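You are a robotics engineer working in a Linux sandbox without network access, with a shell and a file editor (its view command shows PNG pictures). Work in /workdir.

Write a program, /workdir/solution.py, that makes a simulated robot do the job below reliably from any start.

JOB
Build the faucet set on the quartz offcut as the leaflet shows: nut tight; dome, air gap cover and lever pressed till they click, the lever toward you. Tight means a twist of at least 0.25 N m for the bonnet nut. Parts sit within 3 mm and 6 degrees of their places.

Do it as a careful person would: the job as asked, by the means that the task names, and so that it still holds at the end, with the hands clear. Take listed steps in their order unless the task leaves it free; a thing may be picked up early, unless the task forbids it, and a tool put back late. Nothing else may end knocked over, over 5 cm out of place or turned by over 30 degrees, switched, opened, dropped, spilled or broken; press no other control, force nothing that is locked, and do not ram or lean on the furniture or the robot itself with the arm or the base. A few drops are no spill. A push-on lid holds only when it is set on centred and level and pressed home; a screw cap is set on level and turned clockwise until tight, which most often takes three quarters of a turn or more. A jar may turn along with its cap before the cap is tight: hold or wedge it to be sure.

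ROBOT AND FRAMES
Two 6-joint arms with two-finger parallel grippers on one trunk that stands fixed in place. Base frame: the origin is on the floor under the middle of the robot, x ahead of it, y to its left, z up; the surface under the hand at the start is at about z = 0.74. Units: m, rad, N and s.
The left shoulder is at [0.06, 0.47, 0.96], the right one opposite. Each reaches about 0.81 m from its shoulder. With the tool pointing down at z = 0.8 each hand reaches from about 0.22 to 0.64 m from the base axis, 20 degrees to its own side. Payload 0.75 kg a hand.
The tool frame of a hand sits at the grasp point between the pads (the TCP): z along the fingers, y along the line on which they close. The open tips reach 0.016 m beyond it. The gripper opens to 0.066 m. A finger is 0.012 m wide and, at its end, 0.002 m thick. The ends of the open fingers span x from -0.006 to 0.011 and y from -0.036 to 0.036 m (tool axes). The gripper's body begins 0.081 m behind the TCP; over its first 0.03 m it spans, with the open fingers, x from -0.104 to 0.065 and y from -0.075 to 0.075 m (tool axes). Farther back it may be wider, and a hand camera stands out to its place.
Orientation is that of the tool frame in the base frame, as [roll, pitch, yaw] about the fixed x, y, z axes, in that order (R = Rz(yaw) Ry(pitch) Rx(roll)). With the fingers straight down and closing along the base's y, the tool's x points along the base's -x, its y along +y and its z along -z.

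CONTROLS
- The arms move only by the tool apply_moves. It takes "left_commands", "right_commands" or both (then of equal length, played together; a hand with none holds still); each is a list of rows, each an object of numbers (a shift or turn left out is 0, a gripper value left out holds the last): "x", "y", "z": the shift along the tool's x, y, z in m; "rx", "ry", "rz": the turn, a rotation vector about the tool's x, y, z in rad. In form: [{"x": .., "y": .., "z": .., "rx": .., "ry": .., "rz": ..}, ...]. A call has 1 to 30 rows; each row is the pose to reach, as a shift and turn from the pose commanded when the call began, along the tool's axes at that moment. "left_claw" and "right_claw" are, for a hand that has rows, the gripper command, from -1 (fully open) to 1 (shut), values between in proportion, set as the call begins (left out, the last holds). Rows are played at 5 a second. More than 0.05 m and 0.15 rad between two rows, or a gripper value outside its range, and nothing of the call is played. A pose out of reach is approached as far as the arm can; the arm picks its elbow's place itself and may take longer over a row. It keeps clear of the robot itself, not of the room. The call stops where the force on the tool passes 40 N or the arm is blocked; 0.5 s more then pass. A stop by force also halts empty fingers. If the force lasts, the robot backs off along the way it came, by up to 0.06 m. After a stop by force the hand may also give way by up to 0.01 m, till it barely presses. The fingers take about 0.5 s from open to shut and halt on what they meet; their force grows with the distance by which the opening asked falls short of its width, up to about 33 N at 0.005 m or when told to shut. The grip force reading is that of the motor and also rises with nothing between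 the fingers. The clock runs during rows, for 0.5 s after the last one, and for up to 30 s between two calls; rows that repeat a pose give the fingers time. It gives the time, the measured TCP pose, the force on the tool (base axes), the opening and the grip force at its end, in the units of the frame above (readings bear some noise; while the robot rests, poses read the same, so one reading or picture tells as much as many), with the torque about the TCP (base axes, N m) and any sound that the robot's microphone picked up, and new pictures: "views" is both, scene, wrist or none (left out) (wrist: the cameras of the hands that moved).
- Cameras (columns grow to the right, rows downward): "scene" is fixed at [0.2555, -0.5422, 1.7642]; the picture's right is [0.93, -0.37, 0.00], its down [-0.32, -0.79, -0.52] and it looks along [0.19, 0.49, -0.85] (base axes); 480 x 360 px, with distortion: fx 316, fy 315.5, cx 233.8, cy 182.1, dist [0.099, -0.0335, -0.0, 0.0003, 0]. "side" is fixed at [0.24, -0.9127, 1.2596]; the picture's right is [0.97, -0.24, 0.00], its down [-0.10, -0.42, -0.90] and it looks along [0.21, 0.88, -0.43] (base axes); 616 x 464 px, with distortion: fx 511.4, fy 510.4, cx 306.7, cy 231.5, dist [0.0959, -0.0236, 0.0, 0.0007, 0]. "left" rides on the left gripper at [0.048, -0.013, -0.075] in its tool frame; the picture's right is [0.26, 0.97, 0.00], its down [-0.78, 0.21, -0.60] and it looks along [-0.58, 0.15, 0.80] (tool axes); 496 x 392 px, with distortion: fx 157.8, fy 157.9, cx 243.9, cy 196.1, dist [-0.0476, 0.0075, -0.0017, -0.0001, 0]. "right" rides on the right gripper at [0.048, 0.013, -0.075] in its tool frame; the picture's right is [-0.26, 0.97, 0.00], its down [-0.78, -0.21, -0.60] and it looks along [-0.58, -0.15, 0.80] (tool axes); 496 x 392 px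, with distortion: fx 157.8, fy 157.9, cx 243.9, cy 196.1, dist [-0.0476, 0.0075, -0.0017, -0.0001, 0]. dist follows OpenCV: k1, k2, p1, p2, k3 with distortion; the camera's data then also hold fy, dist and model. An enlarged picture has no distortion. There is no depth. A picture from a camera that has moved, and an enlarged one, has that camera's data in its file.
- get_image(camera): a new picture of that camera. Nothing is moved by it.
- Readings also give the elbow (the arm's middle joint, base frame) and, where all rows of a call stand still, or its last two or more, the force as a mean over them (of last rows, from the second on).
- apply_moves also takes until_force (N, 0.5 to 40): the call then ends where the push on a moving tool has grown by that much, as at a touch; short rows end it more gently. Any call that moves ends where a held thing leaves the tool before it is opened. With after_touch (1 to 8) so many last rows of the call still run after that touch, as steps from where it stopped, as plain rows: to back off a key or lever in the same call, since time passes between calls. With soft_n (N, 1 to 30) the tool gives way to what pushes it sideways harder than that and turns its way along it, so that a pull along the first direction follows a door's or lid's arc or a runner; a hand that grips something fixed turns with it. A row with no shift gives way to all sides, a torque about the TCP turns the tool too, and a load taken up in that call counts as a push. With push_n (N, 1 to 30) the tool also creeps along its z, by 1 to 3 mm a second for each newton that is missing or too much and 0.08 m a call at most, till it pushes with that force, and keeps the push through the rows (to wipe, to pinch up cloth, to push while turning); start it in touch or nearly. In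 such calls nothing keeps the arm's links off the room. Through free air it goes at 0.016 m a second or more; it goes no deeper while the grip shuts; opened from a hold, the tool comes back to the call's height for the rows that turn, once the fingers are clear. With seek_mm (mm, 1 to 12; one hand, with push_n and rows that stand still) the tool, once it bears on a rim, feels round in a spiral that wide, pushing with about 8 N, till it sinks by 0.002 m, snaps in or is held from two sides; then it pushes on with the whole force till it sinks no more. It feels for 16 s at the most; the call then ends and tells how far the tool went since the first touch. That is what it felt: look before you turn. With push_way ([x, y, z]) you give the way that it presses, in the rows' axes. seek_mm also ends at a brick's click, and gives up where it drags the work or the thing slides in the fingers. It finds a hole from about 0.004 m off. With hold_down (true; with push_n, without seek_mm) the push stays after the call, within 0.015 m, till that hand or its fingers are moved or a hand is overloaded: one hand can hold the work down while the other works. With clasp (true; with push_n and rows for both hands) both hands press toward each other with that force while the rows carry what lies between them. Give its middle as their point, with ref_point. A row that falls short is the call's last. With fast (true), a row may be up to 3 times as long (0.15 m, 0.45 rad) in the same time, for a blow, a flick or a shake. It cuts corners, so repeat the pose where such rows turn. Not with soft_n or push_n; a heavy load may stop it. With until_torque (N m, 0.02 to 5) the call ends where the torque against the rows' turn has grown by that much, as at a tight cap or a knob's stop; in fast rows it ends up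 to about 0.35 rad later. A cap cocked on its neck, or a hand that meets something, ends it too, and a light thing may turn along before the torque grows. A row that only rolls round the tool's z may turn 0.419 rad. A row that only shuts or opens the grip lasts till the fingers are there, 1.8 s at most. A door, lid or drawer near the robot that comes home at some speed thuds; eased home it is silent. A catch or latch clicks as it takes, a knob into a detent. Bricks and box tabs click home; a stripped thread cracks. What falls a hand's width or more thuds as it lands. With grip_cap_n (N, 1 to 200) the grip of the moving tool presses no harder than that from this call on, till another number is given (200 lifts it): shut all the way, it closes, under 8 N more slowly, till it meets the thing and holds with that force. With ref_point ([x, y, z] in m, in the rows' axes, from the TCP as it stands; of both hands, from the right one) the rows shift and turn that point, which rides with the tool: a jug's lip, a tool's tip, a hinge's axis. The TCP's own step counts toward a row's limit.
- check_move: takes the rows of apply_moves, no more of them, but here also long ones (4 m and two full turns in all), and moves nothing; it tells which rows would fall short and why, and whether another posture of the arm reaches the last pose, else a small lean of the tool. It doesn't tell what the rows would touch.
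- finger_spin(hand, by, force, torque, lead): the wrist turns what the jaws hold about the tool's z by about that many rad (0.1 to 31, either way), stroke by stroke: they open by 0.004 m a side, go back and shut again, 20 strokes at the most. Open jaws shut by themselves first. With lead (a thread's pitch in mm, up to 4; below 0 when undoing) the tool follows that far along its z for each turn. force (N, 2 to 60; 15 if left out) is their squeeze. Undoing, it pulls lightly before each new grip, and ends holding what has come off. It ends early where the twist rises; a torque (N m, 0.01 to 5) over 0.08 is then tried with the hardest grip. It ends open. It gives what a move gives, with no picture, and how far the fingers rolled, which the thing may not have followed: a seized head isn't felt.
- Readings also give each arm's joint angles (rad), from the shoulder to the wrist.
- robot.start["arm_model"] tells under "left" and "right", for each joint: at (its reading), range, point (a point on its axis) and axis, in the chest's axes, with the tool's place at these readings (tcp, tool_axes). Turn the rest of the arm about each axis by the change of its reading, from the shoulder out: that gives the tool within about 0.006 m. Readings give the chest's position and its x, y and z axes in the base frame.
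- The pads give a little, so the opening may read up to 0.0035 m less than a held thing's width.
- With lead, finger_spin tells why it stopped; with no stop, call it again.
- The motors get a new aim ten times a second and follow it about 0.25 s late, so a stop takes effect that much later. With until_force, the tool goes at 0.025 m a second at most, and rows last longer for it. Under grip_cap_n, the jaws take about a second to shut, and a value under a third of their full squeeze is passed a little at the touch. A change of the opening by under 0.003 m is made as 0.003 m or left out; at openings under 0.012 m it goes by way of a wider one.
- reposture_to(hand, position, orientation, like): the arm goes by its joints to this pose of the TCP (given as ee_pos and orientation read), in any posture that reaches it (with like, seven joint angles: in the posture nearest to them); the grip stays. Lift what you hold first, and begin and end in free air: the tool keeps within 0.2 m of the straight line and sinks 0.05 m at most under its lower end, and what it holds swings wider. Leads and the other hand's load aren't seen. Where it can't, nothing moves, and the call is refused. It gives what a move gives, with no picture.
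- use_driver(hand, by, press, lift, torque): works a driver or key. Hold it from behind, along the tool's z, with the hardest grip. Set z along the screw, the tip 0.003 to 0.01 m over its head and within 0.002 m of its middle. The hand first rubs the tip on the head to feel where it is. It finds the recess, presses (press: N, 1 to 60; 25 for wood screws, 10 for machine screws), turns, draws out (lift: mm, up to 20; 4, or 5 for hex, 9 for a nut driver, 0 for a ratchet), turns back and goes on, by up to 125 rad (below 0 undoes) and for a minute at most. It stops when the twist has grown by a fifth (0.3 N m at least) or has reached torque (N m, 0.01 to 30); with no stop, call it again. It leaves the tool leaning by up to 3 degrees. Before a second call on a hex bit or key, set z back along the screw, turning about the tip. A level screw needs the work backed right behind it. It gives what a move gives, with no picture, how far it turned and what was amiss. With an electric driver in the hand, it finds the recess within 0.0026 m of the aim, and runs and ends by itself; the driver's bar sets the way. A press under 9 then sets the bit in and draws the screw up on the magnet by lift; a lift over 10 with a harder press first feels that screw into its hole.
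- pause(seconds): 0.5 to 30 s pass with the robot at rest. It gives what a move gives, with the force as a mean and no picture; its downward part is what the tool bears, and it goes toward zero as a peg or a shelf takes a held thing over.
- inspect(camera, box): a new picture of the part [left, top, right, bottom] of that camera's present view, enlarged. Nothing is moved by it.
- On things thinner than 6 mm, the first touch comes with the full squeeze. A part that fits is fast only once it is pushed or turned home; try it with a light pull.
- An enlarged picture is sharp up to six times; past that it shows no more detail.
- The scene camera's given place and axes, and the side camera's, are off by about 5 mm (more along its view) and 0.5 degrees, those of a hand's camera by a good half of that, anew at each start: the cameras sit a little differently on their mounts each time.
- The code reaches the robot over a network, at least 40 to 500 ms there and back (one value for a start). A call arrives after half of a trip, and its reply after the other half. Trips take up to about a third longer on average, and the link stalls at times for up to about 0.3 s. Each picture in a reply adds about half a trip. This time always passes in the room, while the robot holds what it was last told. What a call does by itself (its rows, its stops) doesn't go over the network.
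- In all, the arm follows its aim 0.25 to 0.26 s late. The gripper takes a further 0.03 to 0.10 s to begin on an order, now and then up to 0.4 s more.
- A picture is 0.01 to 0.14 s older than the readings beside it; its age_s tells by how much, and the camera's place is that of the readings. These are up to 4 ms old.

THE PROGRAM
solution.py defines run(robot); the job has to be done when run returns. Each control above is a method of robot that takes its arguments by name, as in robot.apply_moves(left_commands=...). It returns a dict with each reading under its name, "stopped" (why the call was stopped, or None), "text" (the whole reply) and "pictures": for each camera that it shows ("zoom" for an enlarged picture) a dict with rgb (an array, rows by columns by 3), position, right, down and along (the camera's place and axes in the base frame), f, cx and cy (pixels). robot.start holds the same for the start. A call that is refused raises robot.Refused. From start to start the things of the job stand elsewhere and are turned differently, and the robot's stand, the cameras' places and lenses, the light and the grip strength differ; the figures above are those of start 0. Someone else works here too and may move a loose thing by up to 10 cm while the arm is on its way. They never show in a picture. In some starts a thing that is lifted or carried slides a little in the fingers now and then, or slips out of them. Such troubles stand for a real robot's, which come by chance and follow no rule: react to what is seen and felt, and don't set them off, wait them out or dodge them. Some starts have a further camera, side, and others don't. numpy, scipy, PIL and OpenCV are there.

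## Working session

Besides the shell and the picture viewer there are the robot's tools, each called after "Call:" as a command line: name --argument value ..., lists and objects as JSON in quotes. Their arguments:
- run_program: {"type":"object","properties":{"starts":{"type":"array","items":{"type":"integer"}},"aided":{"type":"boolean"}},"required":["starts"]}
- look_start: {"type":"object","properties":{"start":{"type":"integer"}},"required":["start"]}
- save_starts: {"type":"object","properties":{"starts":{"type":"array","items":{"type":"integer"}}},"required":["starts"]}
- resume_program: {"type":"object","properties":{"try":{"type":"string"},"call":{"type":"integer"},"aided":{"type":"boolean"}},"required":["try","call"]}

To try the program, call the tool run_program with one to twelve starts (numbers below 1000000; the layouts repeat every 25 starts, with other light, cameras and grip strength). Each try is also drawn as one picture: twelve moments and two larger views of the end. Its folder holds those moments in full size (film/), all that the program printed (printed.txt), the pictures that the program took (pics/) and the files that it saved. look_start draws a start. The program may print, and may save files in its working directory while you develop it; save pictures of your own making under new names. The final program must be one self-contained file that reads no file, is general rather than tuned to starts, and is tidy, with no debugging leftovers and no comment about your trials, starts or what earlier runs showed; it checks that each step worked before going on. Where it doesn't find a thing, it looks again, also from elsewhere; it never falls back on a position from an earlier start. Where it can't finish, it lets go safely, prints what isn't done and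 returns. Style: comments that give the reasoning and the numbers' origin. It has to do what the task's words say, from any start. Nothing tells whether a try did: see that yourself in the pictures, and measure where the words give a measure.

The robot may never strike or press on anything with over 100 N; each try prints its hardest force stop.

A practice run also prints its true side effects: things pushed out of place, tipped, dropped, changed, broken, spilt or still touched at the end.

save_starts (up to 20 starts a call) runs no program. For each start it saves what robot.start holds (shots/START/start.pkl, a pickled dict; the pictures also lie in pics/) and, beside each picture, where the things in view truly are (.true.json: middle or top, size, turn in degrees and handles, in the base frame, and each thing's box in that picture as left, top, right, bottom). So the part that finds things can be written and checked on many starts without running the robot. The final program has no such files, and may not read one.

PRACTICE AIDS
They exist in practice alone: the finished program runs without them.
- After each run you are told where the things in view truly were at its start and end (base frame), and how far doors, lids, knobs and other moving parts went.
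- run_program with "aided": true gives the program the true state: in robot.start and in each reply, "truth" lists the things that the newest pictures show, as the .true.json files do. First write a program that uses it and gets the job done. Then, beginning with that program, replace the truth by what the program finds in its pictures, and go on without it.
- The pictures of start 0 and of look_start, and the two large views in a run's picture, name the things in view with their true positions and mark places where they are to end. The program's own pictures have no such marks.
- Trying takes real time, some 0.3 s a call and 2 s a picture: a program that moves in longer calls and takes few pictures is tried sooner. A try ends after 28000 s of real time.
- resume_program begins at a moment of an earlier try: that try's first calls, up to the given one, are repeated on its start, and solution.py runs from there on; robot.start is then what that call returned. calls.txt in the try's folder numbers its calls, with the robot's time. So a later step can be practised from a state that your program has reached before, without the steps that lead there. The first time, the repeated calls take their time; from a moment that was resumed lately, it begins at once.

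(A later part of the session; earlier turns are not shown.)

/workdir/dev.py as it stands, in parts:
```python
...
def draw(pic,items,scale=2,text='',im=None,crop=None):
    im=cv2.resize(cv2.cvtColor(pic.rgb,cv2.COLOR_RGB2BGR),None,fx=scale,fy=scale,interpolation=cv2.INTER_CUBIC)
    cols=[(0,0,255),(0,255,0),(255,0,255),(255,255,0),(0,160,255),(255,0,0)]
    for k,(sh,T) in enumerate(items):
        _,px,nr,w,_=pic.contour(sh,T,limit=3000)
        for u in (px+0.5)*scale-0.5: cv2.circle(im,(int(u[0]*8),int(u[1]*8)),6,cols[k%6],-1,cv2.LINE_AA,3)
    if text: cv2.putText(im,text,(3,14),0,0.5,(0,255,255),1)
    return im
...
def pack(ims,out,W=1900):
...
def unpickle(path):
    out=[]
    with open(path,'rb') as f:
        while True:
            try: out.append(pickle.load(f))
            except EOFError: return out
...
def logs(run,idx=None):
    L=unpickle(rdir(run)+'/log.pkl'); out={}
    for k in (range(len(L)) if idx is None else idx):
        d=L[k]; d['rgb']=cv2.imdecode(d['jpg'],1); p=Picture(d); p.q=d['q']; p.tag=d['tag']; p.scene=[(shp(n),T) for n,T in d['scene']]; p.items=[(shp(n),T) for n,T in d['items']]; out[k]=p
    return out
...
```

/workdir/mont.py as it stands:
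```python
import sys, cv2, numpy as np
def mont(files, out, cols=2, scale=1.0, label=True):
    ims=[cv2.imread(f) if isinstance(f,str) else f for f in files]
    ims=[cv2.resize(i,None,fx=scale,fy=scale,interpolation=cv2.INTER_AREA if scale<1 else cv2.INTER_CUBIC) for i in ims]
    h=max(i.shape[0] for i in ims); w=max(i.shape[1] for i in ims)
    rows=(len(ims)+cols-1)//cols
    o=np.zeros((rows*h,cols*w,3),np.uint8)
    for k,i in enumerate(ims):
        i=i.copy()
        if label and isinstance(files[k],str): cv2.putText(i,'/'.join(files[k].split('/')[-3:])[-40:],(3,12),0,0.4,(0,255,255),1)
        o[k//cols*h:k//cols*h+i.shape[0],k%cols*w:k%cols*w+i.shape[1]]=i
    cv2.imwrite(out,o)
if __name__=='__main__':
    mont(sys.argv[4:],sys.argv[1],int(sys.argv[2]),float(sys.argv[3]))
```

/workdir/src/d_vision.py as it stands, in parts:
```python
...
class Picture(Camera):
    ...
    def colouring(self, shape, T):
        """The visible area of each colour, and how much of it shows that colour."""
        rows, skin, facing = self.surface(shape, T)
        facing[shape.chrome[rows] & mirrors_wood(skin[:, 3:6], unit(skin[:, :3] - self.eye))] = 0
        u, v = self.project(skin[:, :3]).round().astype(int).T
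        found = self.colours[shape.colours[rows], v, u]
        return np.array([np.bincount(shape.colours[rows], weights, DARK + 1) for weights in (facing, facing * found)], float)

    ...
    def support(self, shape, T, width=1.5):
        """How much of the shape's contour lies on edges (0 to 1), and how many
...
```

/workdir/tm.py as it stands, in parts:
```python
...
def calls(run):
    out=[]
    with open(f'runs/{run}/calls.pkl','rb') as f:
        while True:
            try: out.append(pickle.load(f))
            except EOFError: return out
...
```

```bash
cd /workdir; for r in runs/031_*; do echo "== $r"; grep -E "DROPPED|RESULT" $r/notes.txt | sed -E 's/ w=[-0-9.]+//' | awk '/DROPPED/{d=$0} /RESULT/{ if ($0 ~ /FAILED/) print d "\n     " $0; d="" }' | cut -c1-230; done; grep -h RESULT runs/031_*/notes.txt | awk '{print $3}' | sort | uniq -c
```

```text
== runs/031_start100
[354] DROPPED upper bearing ring phase=any at=[  7.8  48.3 148.6] tilt=3.15
     [614] RESULT FAILED upper bearing ring what=no grip brings the upper bearing ring to its seat true=[([611.  50. 779.] -93.00 90) ([524. -15. 819.] -133.00 0)]
[869] DROPPED air gap cover phase=any at=[ 66.8 -51.7 136.1] tilt=8.69
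     [1445] RESULT FAILED air gap cover what=the air gap cover isn't to be seen true=[([675.  -9. 778.] 8.00 180)]
== runs/031_start101
[911] DROPPED air gap cover phase=any at=[ -0.6  99.3 177.2] tilt=8.55
     [1100] RESULT FAILED air gap cover what=no grip brings the air gap cover to its seat true=[([599. 260. 778.] -24.00 180)]
== runs/031_start104
[982] DROPPED lever phase=any at=[ 34.7 -80.4 197.5] tilt=12.10
     [1122] RESULT FAILED lever what=no grip brings the lever to its seat true=[([656. -77. 762.] 0.00 21)]
== runs/031_start109
[87] DROPPED base ring phase=any at=[  2.1  -1.3 125.6] tilt=3.27
     [201] RESULT FAILED base ring what=no grip brings the base ring to its seat true=[([ 682. -127.  757.] -125.00 0)]
[412] DROPPED cartridge phase=any at=[ -81.4 -106.4  147.1] tilt=14.73
     [591] RESULT FAILED cartridge what=no grip brings the cartridge to its seat true=[([357. -93. 756.] 174.00 90)]
[796] DROPPED air gap cover phase=any at=[ 26.   72.8 148. ] tilt=6.74
     [986] RESULT FAILED air gap cover what=lost true=[([676. -54. 775.] 151.00 90)]
== runs/031_start112
[1123] DROPPED air gap cover phase=early at=[  80.7 -352.4   53. ] tilt=5.79
     [1331] RESULT FAILED air gap cover what=lost true=[([ 973. -748.   29.] -163.00 90)]
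[1353] DROPPED soap pump phase=early at=[ 180.3 -303.   103.1] tilt=98.70
     [2326] RESULT FAILED soap pump what=no grip brings the soap pump to its seat true=[([ 722. -198.  756.] 135.00 90)]
== runs/031_start116
[941] DROPPED air gap cover phase=any at=[ 79.9  11.6 225.3] tilt=16.46
     [1095] RESULT FAILED air gap cover what=the right arm falls short true=[([691. -88. 778.] -41.00 180)]

     [1139] RESULT FAILED soap pump what=the right arm falls short true=[([ 626. -364.  764.] -125.00 92)]
== runs/031_start119
[544] DROPPED nut phase=any at=[-25.  -22.8 191.1] tilt=3.18
     [718] RESULT FAILED nut what=no grip brings the nut to its seat true=[([197. -98. 752.] 155.00 180)]
== runs/031_start182
[170] DROPPED lower bearing ring phase=any at=[-165.2   89.7   56.1] tilt=9.11
     [392] RESULT FAILED lower bearing ring what=lost true=[([575. -66. 819.] -133.00 0) ([500. 320. 762.] -90.00 0)]
[816] DROPPED lever phase=any at=[  83.6 -131.4  148.9] tilt=12.97
     [1425] RESULT FAILED lever what=lost true=[]
[1454] DROPPED air gap cover phase=any at=[ 54.6 -52.3 172.1] tilt=9.07
     [1537] RESULT FAILED air gap cover what=no grip brings the air gap cover to its seat true=[]
== runs/031_start186
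[549] DROPPED nut phase=early at=[ -98.3 -258.1  227.4] tilt=57.99
     [1105] RESULT FAILED nut what=the nut jams true=[([ 527. -114.  948.] 54.00 179)]
[1187] DROPPED lever phase=early at=[ 120.3 -102.6  187.2] tilt=13.97
     [1684] RESULT FAILED lever what=the lever has been moved true=[([ 704. -299.  762.] -172.00 150)]
[1806] DROPPED soap pump phase=early at=[ 161.  -360.4   98.5] tilt=78.13
     [2012] RESULT FAILED soap pump what=lost true=[([ 742. -354.  753.] -32.00 96)]
== runs/031_start221
[655] DROPPED nut phase=early at=[ -66.6 -215.9  209. ] tilt=29.74
     [1129] RESULT FAILED nut what=the nut jams true=[([ 524. -113.  949.] 136.00 179)]
[1255] DROPPED air gap cover phase=early at=[ 141.  -387.9   32.8] tilt=3.51
     [1387] RESULT FAILED air gap cover what=no grip brings the air gap cover to its seat true=[([ 762. -478.  766.] -109.00 180)]
== runs/031_start222
[144] DROPPED lower bearing ring phase=any at=[  3.6  37.6 143.5] tilt=2.60
     [329] RESULT FAILED lower bearing ring what=lost true=[([450. 285. 762.] -90.00 0) ([519.  35. 816.] -140.00 172)]
[606] DROPPED lever phase=early at=[  82.5 -212.8   45.5] tilt=8.71
     [686] RESULT FAILED lever what=no grip brings the lever to its seat true=[([ 576. -284.  765.] 73.00 175)]
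[709] DROPPED air gap cover phase=early at=[ 102.7 -414.4  180.1] tilt=18.53
     [789] RESULT FAILED air gap cover what=no grip brings the air gap cover to its seat true=[([ 730. -463.  766.] 28.00 180)]
     23 FAILED
     62 ok
     25 ok(fetched)
```

```bash
cd /workdir; f(){ echo "== $1"; awk -F'[][]' -v a=$2 -v b=$3 '$2>=a && $2<=b' runs/031_start$1/notes.txt | grep -vE "identify|down z|at grasp|settled" | cut -c1-200; }; f 182 170 392 | grep -vE "found shape=(NUT|COVER|LEVER|CART|PUMP|DOME|SPOUT)"; f 116 941 1100 | head -50; f 222 144 250 | grep -vE "found shape=(NUT|COVER|LEVER|CART|PUMP|DOME|SPOUT)"; ls -la runs/031_start182/
```

```text
== 182
[170] DROPPED lower bearing ring phase=any at=[-165.2   89.7   56.1] tilt=9.11 w=0.00
[170] TROUBLE what=test drop
[176]    found shape=BEARING_RING like=1.54 ev=24.03 next=[] T=[-158.2   87.5  -56.1   18.8  118. ]
[176] LOCATED lower bearing ring slab=[-158.2   87.5  -56.1] at=[409.2  24.  749.3] tilt=18.76 sure=True true=[([416.  23. 751.] 180.00 20) ([500. 320. 762.] -90.00 0)]
[176]    plan legs=[(right  48 29 [0.00 0.00] 165 0.40 0.30)]
[180] #62 sight lower bearing ring ev=23.50 like=1.49 off=[ -1.   -0.6  -0.5  -4.6 -18.6 -16.7]
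[182] #63 sight lower bearing ring ev=25.48 like=1.44 off=[-0.1 -0.1  0.8  2.7  5.3  3.9]
[186] gripped width=52.40 wanted=54.00 force=33.00
[188] #64 held lower bearing ring ev=18.30 off=[ 0.   1.   0.2 -3.2  2.1  4. ] w=52.40
[188]    plan legs=[(right  48 29 [0.00 0.00] 165 0.00 0.30)]
[190] #65 held lower bearing ring ev=10.73 off=[-0.  -0.   0.1 -3.8 -5.6  2.1] w=52.40
[190] #66 seat lower bearing ring ev=20.84 slab=[-0.1 -1.2  0.1 -1.   0.4 -1.6]
[195] #67 held lower bearing ring ev=6.68 off=[ 0.1 -0.  -0.1  2.3 54.8 -1.5] w=52.40
[195] #68 seat lower bearing ring ev=24.47 slab=[ 0.6  0.4 -0.2  1.9 -3.3  8.6]
[204] #69 seat lower bearing ring ev=20.26 slab=[-0.   0.3  0.2  0.5  0.3 -4. ]
[206] #70 seat lower bearing ring ev=20.36 slab=[-0.4  0.1 -0.2  1.4  0.9  1.8]
[206] #71 mounted lower bearing ring ev=7.83 like=0.70 T=[  0.1  -0.6  10.   -1.    1.6 166.5]
[206] #72 mounted lower bearing ring ev=7.83 like=0.70 T=[  0.1  -0.6  10.   -1.    1.6 166.5]
[206] TROUBLE what=the lower bearing ring isn't to be seen
[241]    found shape=BEARING_RING like=1.59 ev=16.98 next=[] T=[-72.4 385.1 -44.7   1.7  -0. ]
[297] #115 seat lower bearing ring ev=20.80 slab=[ 0.2  0.  -0.1  1.6  1.1 -1.7]
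[299] #116 seat lower bearing ring ev=21.26 slab=[-0.1  0.4 -0.5  1.1  0.7  2.8]
[299] #117 mounted lower bearing ring ev=7.91 like=0.67 T=[-0.  -0.7  9.9 -1.3  0.3  1.5]
[299] #118 mounted lower bearing ring ev=7.91 like=0.67 T=[-0.  -0.7  9.9 -1.3  0.3  1.5]
[299] TROUBLE what=the lower bearing ring isn't to be seen
[334]    found shape=BEARING_RING like=1.57 ev=16.85 next=[] T=[-72.3 384.8 -44.4   2.2  -0. ]
[390] #161 seat lower bearing ring ev=20.56 slab=[-0.1 -0.3  0.   1.4  1.9 -4.6]
[392] #162 seat lower bearing ring ev=22.02 slab=[-0.2  0.3 -0.6  0.1  0.8  0.9]
[392] #163 mounted lower bearing ring ev=8.09 like=0.68 T=[ 0.1 -0.6 10.  -1.  -0.1  0.3]
[392] #164 mounted lower bearing ring ev=8.09 like=0.68 T=[ 0.1 -0.6 10.  -1.  -0.1  0.3]
[392] RESULT FAILED lower bearing ring what=lost true=[([575. -66. 819.] -133.00 0) ([500. 320. 762.] -90.00 0)]
== 116
[941] DROPPED air gap cover phase=any at=[ 79.9  11.6 225.3] tilt=16.46 w=0.00
[941] TROUBLE what=test drop
[945] #320 seat spout ev=12.02 slab=[-0.2 -1.1 -0.3 -0.9 -0.7 -5.2]
[947] #321 seat spout ev=8.94 slab=[ 0.2 -0.4  0.5 -0.3 -0.1  3.6]
[947] #322 mounted spout ev=9.39 like=1.21 T=[ 2.2  0.5 13.5  0.8 -1.5  0.1]
[947] #323 mounted spout ev=9.39 like=1.21 T=[ 2.2  0.5 13.5  0.8 -1.5  0.1]
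[988]    found shape=PUMP like=1.09 ev=15.96 next=[] T=[ 103.5 -246.7  -41.    94.  -163.8]
[1031]    found shape=COVER like=1.38 ev=1.81 next=[1.33] T=[-363.6 -581.7  -44.4   90.8  -55.9]
[1035] LOCATED air gap cover slab=[-363.6 -581.7  -44.4] at=[ 150.4 -692.7  761. ] tilt=90.76 sure=False true=[([691. -88. 778.] -41.00 180)]
[1035] TROUBLE what=no grip brings the air gap cover to its seat
[1040] #366 seat spout ev=11.01 slab=[-0.6  0.4 -0.  -0.8 -0.4  1.2]
[1042] #367 seat spout ev=9.35 slab=[ 0.3 -0.6  0.2 -2.2  0.5 -3.9]
[1042] #368 mounted spout ev=10.24 like=1.19 T=[ 1.7 -0.4 12.6 -0.4 -1.2  0.1]
[1042] #369 mounted spout ev=10.24 like=1.19 T=[ 1.7 -0.4 12.6 -0.4 -1.2  0.1]
[1051]    found shape=COVER like=1.22 ev=4.15 next=[1.22 0.83] T=[-367.7 -471.6  -34.5  112.6  171.4]
[1055]    found shape=COVER like=1.00 ev=5.30 next=[1.00 1.02 0.87] T=[-364.2 -476.6  -15.1   85.8  126.6]
[1057]    found shape=COVER like=1.29 ev=3.86 next=[1.29 1.03 1.00 1.08] T=[-328.2 -455.5  -44.9   98.5  110.9]
[1060] TROUBLE what=the right arm falls short
[1063] TROUBLE what=the right arm falls short
[1066] TROUBLE what=the right arm falls short
[1069] TROUBLE what=the right arm falls short
[1072] TROUBLE what=the right arm falls short
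[1075] TROUBLE what=the right arm falls short
[1078] TROUBLE what=the right arm falls short
[1081] TROUBLE what=the right arm falls short
[1084] TROUBLE what=the right arm falls short
[1087] TROUBLE what=the right arm falls short
[1090] TROUBLE what=the right arm falls short
[1093] TROUBLE what=the right arm falls short
[1095] RESULT FAILED air gap cover what=the right arm falls short true=[([691. -88. 778.] -41.00 180)]
[1097] CHECKPOINT fail8 clock=2147.20 cpu=375.47 MB=380
[1098] TROUBLE what=the right arm falls short
== 222
[144] DROPPED lower bearing ring phase=any at=[  3.6  37.6 143.5] tilt=2.60 w=0.00
[144] TROUBLE what=test drop
[179]    found shape=BEARING_RING like=1.56 ev=18.67 next=[1.20] T=[-74.1 301.4 -45.    0.9  -0. ]
[235] #96 seat lower bearing ring ev=21.04 slab=[-0.5  0.5 -0.1 -0.3  0.4 -1. ]
[237] #97 seat lower bearing ring ev=19.96 slab=[-0.  -0.1  0.5 -1.1  0.4  1.1]
[237] #98 mounted lower bearing ring ev=4.43 like=0.56 T=[0.1 0.8 9.  2.6 3.4 0.2]
[237] #99 mounted lower bearing ring ev=4.43 like=0.56 T=[0.1 0.8 9.  2.6 3.4 0.2]
[237] TROUBLE what=the lower bearing ring isn't to be seen
total 194144
drwxr-xr-x   4 agent agent      4096 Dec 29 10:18 .
drwxr-xr-x 125 agent agent      4096 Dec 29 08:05 ..
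-rw-r--r--   1 agent agent   4348343 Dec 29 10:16 calls.pkl
-rw-r--r--   1 agent agent     38172 Jan  1  1970 calls.txt
-rw-r--r--   1 agent agent     20868 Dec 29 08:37 cp_fail1.pkl
-rw-r--r--   1 agent agent     20868 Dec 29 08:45 cp_fail2.pkl
-rw-r--r--   1 agent agent     21020 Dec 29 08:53 cp_fail3.pkl
-rw-r--r--   1 agent agent     21020 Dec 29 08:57 cp_fail4.pkl
-rw-r--r--   1 agent agent     21020 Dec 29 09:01 cp_fail5.pkl
-rw-r--r--   1 agent agent     21020 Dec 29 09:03 cp_fail6.pkl
-rw-r--r--   1 agent agent     20868 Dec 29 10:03 cp_fail7.pkl
-rw-r--r--   1 agent agent     20868 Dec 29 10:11 cp_fail8.pkl
drwxr-xr-x   2 agent agent      4096 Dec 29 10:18 film
-rw-r--r--   1 agent agent   1346302 Jan  1  1970 film.png
-rw-r--r--   1 agent agent 190048926 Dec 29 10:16 log.pkl
-rw-r--r--   1 agent agent     64109 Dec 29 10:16 notes.txt
drwxr-xr-x   2 agent agent     36864 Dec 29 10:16 pics
-rw-r--r--   1 agent agent       115 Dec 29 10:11 printed.txt
-rw-r--r--   1 agent agent    130597 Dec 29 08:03 solution.py
-rw-r--r--   1 agent agent   2549486 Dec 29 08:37 start.pkl
```

```bash
cd /workdir; python - <<'E'
from dev import *
C=unpickle('runs/031_start116/calls.pkl')
for c in C[1049:1066]:
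    n,name,kw,r,t=c
    print(n,name,len(kw.get('right_commands',[])),len(kw.get('left_commands',[])),r.get('right_ee_pos'),r.get('right_joint angles'),r.get('stopped'), [l for l in r.get('text','').split('\n') if not re_ok(l)] if False else r.get('text','').split('clock')[0][:200])
L=logs('031_start182',[71,72,117,118]); L2=logs('031_start222',[98,99])
ims=[draw(p,[],1.0,p.tag) for p in list(L.values())+list(L2.values())]
ims+=[cv2.cvtColor((p.colours[1]*255).astype(np.uint8),cv2.COLOR_GRAY2BGR) for p in list(L.values())[:2]]
pack(ims,'v/a.png',2020)
for p in list(L.values())+list(L2.values()):
    sh,T=p.items[0]; print(p.tag,p.support(sh,T),p.colouring(sh,T).sum(1)*1e6)
E
grep -h "mounted .*ring" runs/02[579]_*/notes.txt runs/031_*/notes.txt | awk 'NR%2==0' | sed -E 's/.*mounted ([a-z ]+) ev=([-0-9.]+) like=([0-9.]+).*/\1,\3/' | sort -t, -k1,1 -k2,2n | awk -F, '{a[$1]=a[$1]" "$2} END{for(k in a) print k, a[k]}'
```

```text
1050 apply_moves 13 0 [0.2228, -0.5703, 0.9866] [-0.082, -0.346, 0.0, 2.283, -0.449, 1.567, 2.241] None 
1051 inspect 0 0 None None None 1.86 times; it has an f, cx and cy of its own
1052 apply_moves 15 0 [0.1697, -0.6176, 0.9542] [-0.96, -0.452, 0.0, 2.374, 0.026, 1.325, -0.061] None 
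1053 inspect 0 0 None None None 3.13 times; it has an f, cx and cy of its own
1054 apply_moves 15 0 [0.1768, -0.4581, 0.9829] [0.593, -0.471, 0.0, 2.398, -0.284, 1.723, 2.58] None 
1055 inspect 0 0 None None None 3.90 times; it has an f, cx and cy of its own
1056 apply_moves 27 0 [0.1443, -0.6061, 0.9591] [-1.335, -0.571, 0.0, 2.457, 0.26, 1.37, -2.07] None 
1057 inspect 0 0 None None None 3.16 times; it has an f, cx and cy of its own
1058 apply_moves 23 0 [0.1527, -0.5289, 1.0125] [-0.192, -0.855, 0.0, 2.405, -0.202, 1.642, 1.749] None 
1059 inspect 0 0 None None None 3.96 times; it has an f, cx and cy of its own
1060 apply_moves 12 0 [0.1359, -0.4689, 0.9891] [0.785, -0.775, 0.0, 2.51, -0.274, 1.792, 1.735] None 
1061 apply_moves 4 0 [0.1354, -0.4822, 0.9863] [0.461, -0.785, 0.0, 2.505, -0.229, 1.756, 1.716] None 
1062 apply_moves 11 0 [0.1455, -0.4963, 1.0273] [0.068, -0.778, 0.0, 2.339, -0.166, 1.826, 1.618] None 
1063 apply_moves 19 0 [0.4947, -0.2834, 1.064] [0.358, 0.005, 0.0, 1.676, 0.15, 0.86, -0.077] None 
1064 apply_moves 5 0 [0.5341, -0.4225, 1.074] [0.017, 0.003, 0.0, 1.66, 0.258, 0.866, -0.098] None 
1065 apply_moves 19 0 [0.5223, -0.5814, 1.1323] [-0.37, -0.012, 0.0, 1.513, 0.384, 1.014, -0.117] None 
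1066 apply_moves 10 0 [0.4949, -0.2833, 1.0634] [0.358, 0.009, 0.0, 1.67, 0.15, 0.866, -0.079] None 
#71 mounted lower bearing ring (0.4974171716897256, 238) [458.789  16.007]
#72 mounted lower bearing ring (0.5253046355249523, 221) [458.144 178.905]
#117 mounted lower bearing ring (0.4930299502060756, 238) [456.149  13.664]
#118 mounted lower bearing ring (0.5223951642372788, 219) [459.449 159.558]
#98 mounted lower bearing ring (0.280378469697777, 206) [445.127 102.338]
#99 mounted lower bearing ring (0.269102183831133, 218) [454.248 177.881]
[252] #103 mounted upper bearing ring ev=12.48 T=[ -0.1   0.5  62.2  -0.7  -2.4 105.1]  
[107] #44 mounted base ring ev=15.41 T=[ -0.4  -0.6   0.1  -0.7   0.7 -45.7]  
[104] #44 mounted base ring ev=14.61 T=[ -0.3   0.3   0.1  -0.2   0.7 -60.3]  
[236] #105 mounted lower bearing ring ev=5.57 T=[  0.7  -0.1  58.4  -1.   -0.3 -75.4]  
[103] #44 mounted base ring ev=14.19 T=[ -0.4   0.3   0.2  -0.9   0.1 -45.5]  
[299] #106 mounted upper bearing ring ev=12.11 T=[-0.7 -0.1 62.8  0.3 -1.6 30.5]  
[297] #110 mounted upper bearing ring ev=11.51 T=[  -0.8    0.5   62.5    2.    -0.8 -119. ]  
[202] #89 mounted lower bearing ring ev=5.74 T=[  0.8   0.1  59.   -0.1   0.3 -90.5]  
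[181] #77 mounted lower bearing ring ev=9.05 T=[ -0.7   0.3  10.3  -0.4   1.3 -75.1]  
[170] #69 mounted lower bearing ring ev=5.61 T=[  0.6   0.1  59.    0.4   1.  -91.1]  
[154] #59 mounted lower bearing ring ev=10.16 T=[   0.     0.1   10.1    0.3    0.8 -163.9]  
lower bearing ring  0.56 0.58 0.67 0.68 0.70 1.31 1.38 1.39 1.41 1.41 1.41 1.42 1.42 1.43 1.43 1.44 1.44 1.44 1.45 1.45 1.45 1.45 1.45 1.45 1.46 1.46 1.46 1.46 1.46 1.46 1.47 1.48 1.48 1.48 1.50
base ring  0.54 0.62 0.63 0.63 0.70 0.70 0.70 0.72 0.72 0.72 0.74 0.75 0.75 0.76 0.77 0.77 0.77 0.77 0.78 0.78 0.78 0.79 0.81 0.82 0.83 0.83 0.84 0.84 0.88 0.90 0.93 0.93 0.94
[284] #101 mounted upper bearing ring ev=12.54 T=[  0.3   0.1  61.8   1.6  -0.8 -89.4]  
[190] #69 mounted lower bearing ring ev=8.53 T=[ 1.1  0.1  9.9 -0.2  0.5 90.6]  
[162] #64 mounted lower bearing ring ev=5.42 T=[  0.6   0.   59.2  -0.3   1.2 -90.2]  
[144] #57 mounted lower bearing ring ev=9.82 T=[ -0.4   0.6  10.6   0.7   0.6 -75.4]  
[104] #44 mounted base ring ev=11.44 T=[ 0.6 -0.6  0.  -0.3 -0.1 15.4]  
[332] #115 mounted upper bearing ring ev=13.12 T=[-0.2 -0.4 62.7 -0.3 -1.4 30.8]  
[124] #49 mounted base ring ev=14.17 T=[-0.3  0.4  0.  -0.   0.1 44.2]  
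upper bearing ring  0.76 0.77 0.78 0.78 0.86 1.34 1.36 1.37 1.37 1.37 1.39 1.39 1.39 1.39 1.40 1.40 1.40 1.41 1.41 1.41 1.41 1.41 1.42 1.42 1.42 1.42 1.42 1.43 1.43 1.44 1.44 1.45 1.48
[186] #79 mounted lower bearing ring ev=5.46 T=[  0.6  -0.   59.2  -0.7   0.4 -92.2]  
[140] #57 mounted lower bearing ring ev=9.86 T=[ -0.3   0.6  10.5   1.2   0.6 -76. ]  
[260] #116 mounted lower bearing ring ev=5.19 T=[  0.7  -0.   59.2  -0.1   0.  -77.5]  
[210] #94 mounted lower bearing ring ev=5.83 T=[  0.6   0.   58.8   0.5   2.3 -91.4]  
[178] #74 mounted lower bearing ring ev=5.11 T=[  0.7  -0.1  58.8  -0.6   0.8 -91.4]  
[138] #57 mounted lower bearing ring ev=8.63 T=[   0.4   -0.1   10.5    0.6    0.4 -134.7]  
[265] #99 mounted upper bearing ring ev=13.03 T=[   0.2    0.6   62.2    2.2    0.2 -135.3]  
[162] #63 mounted lower bearing ring ev=9.95 T=[  0.1  -0.1  10.3   0.3  -1.2 -89.1]  
[148] #64 mounted base ring ev=11.64 T=[ -0.2   0.3   0.4   0.1  -0.5 -44.8]  
[109] #44 mounted base ring ev=13.63 T=[-0.4 -0.3 -0.1 -0.1  0.3 88.5]  
[308] #112 mounted upper bearing ring ev=14.05 T=[ -0.   -0.   63.1   1.9  -1.3 -88.4]  
[264] #100 mounted upper bearing ring ev=13.27 T=[-0.2  0.4 62.6  0.7 -2.1 15.5]  
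[252] #95 mounted upper bearing ring ev=13.20 T=[ -0.   -0.   62.2  -2.3  -1.4 106.7]  
[244] #110 mounted lower bearing ring ev=5.71 T=[  0.5  -0.1  59.2  -0.2   1.2 -76.2]  
[237] #89 mounted upper bearing ring ev=12.44 T=[ -0.5   0.4  62.9   1.8  -1.8 -74.5]  
[130] #50 mounted base ring ev=15.21 T=[  0.2  -0.4   0.1  -0.1   0.5 -60.7]  
[218] #99 mounted lower bearing ring ev=5.78 T=[  0.7   0.1  58.9  -0.1   1.4 -89.7]  
[194] #84 mounted lower bearing ring ev=5.06 T=[  0.7  -0.   59.1  -0.6   0.3 -90.5]  
[167] #63 mounted lower bearing ring ev=10.31 T=[ -0.2  -0.7  10.3  -0.8   1.4 134.7]  
[137] #57 mounted lower bearing ring ev=9.62 T=[  0.1  -0.5  10.5  -0.3   0.2 117.4]  
[107] #44 mounted base ring ev=13.94 T=[-0.4 -0.5 -0.   0.1  0.3 73.6]  
[158] #62 mounted lower bearing ring ev=9.53 T=[ -0.4   0.4  10.2  -0.6   0.9 -74.3]  
[154] #59 mounted lower bearing ring ev=5.42 T=[  0.2  -0.2  61.1  -2.4  -0.6 -89.1]  
[108] #44 mounted base ring ev=16.72 T=[ -0.6  -0.1   0.1  -0.7   0.3 -59.8]  
[106] #44 mounted base ring ev=13.86 T=[-0.8  0.   0.1  0.8  1.  91.5]  
```

View /workdir/v/a.png

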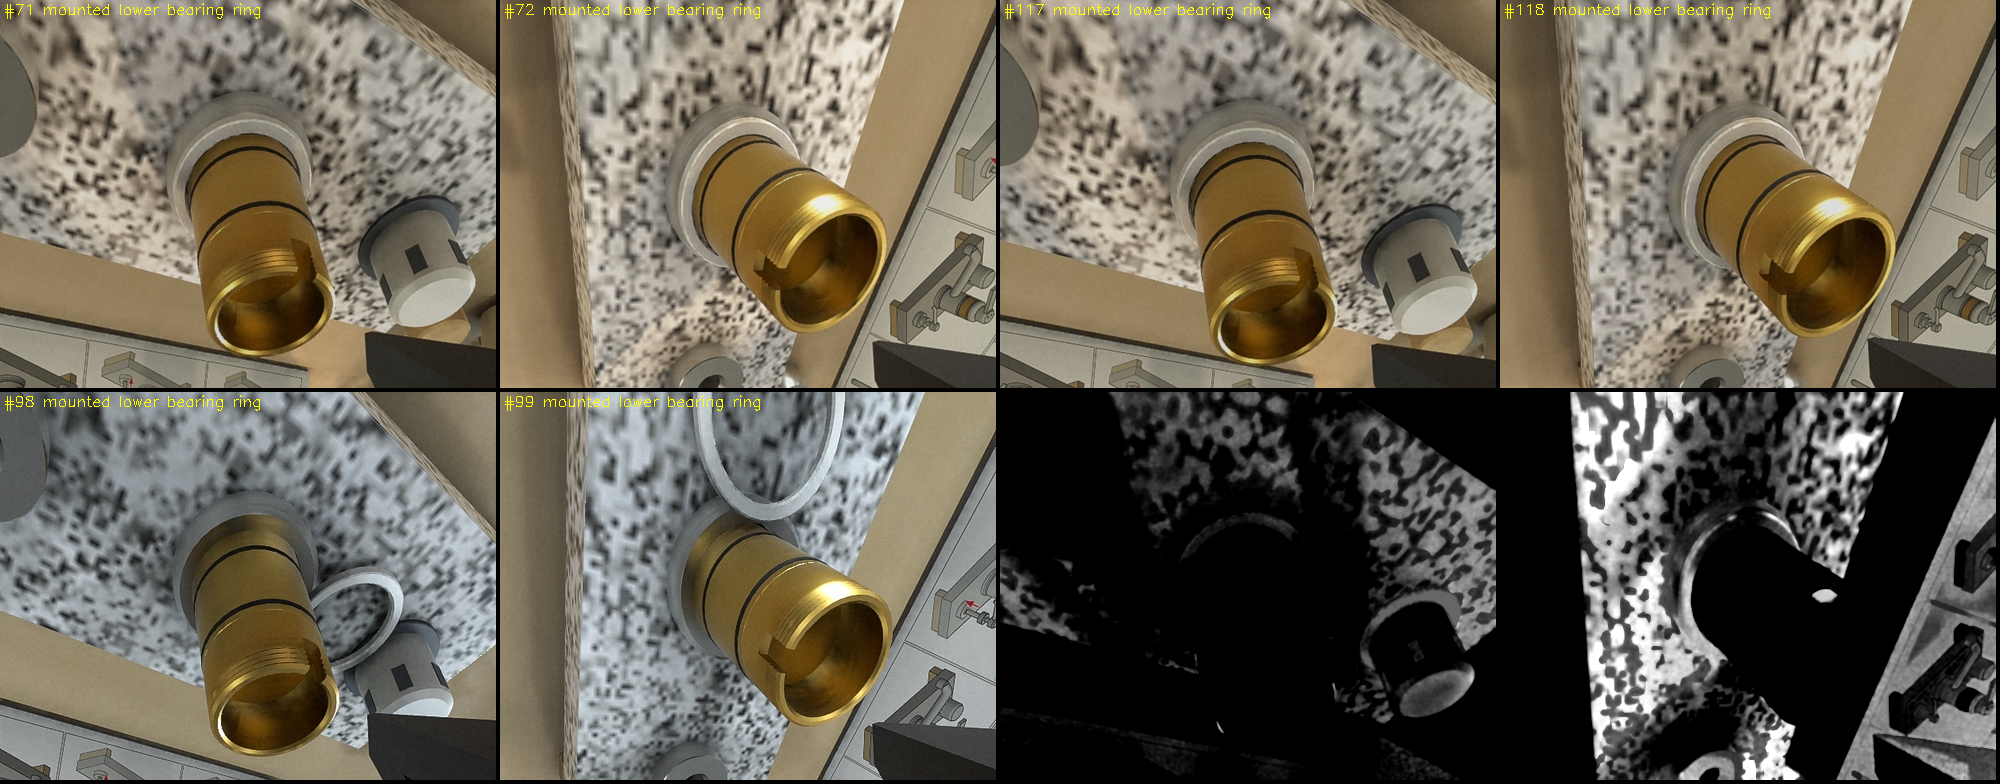

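```bash
cd /workdir; ls; ls src; wc -l src/*; ls runs | tail -30; df -h . | tail -1; free -m
```

```text
acc.py
aq.py
base.py
both.sh
cal.pkl
cl.py
dev.py
dev_old.py
ev.py
fv.py
lst.py
mk.py
mon.sh
mont.py
old
pics
runs
sh.py
shots
show.py
solution.py
src
st_poses.pkl
start0
t.py
t10.py
t11.py
t12.py
t13.py
t14.py
t15.py
t16.py
t17.py
t18.py
t19.py
t2.py
t20.py
t21.py
t22.py
t22o.py
t23.py
t24.py
t25.py
t26.py
t27.py
t28.py
t29.py
t3.py
t30.py
t31.py
t32.py
t33.py
t34.py
t35.py
t36.py
t37.py
t38.py
t39.py
t4.py
t40.py
t41.py
t42.py
t43.py
t44.py
t45.py
t46.py
t47.py
t48.py
t49.py
t5.py
t50.py
t51.py
t6.py
t7.py
t8.py
t9.py
tm.py
tr.py
v
x
a_geometry.py
b_shapes.py
c_models.py
d_vision.py
e_arm.py
f_parts.py
f_search.py
g_plan.py
h_eyes.py
i_hands.py
j_run.py
   108 src/a_geometry.py
   188 src/b_shapes.py
    97 src/c_models.py
   281 src/d_vision.py
   303 src/e_arm.py
   160 src/f_parts.py
   270 src/f_search.py
   286 src/g_plan.py
   239 src/h_eyes.py
   375 src/i_hands.py
    12 src/j_run.py
  2319 total
027_start261
027_start263
027_start266
027_start269
027_start272
027_start274
028_start2
029_start275
029_start277
029_start280
029_start283
029_start288
029_start289
029_start290
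029_start292
029_start293
029_start295
029_start298
030_start292
031_start100
031_start101
031_start104
031_start109
031_start112
031_start116
031_start119
031_start182
031_start186
031_start221
031_start222
/dev/vda        252G  5.8G   76G   8% /
               total        used        free      shared  buff/cache   available
Mem:            3984         327        3293          13         607        3657
Swap:              0           0           0
```

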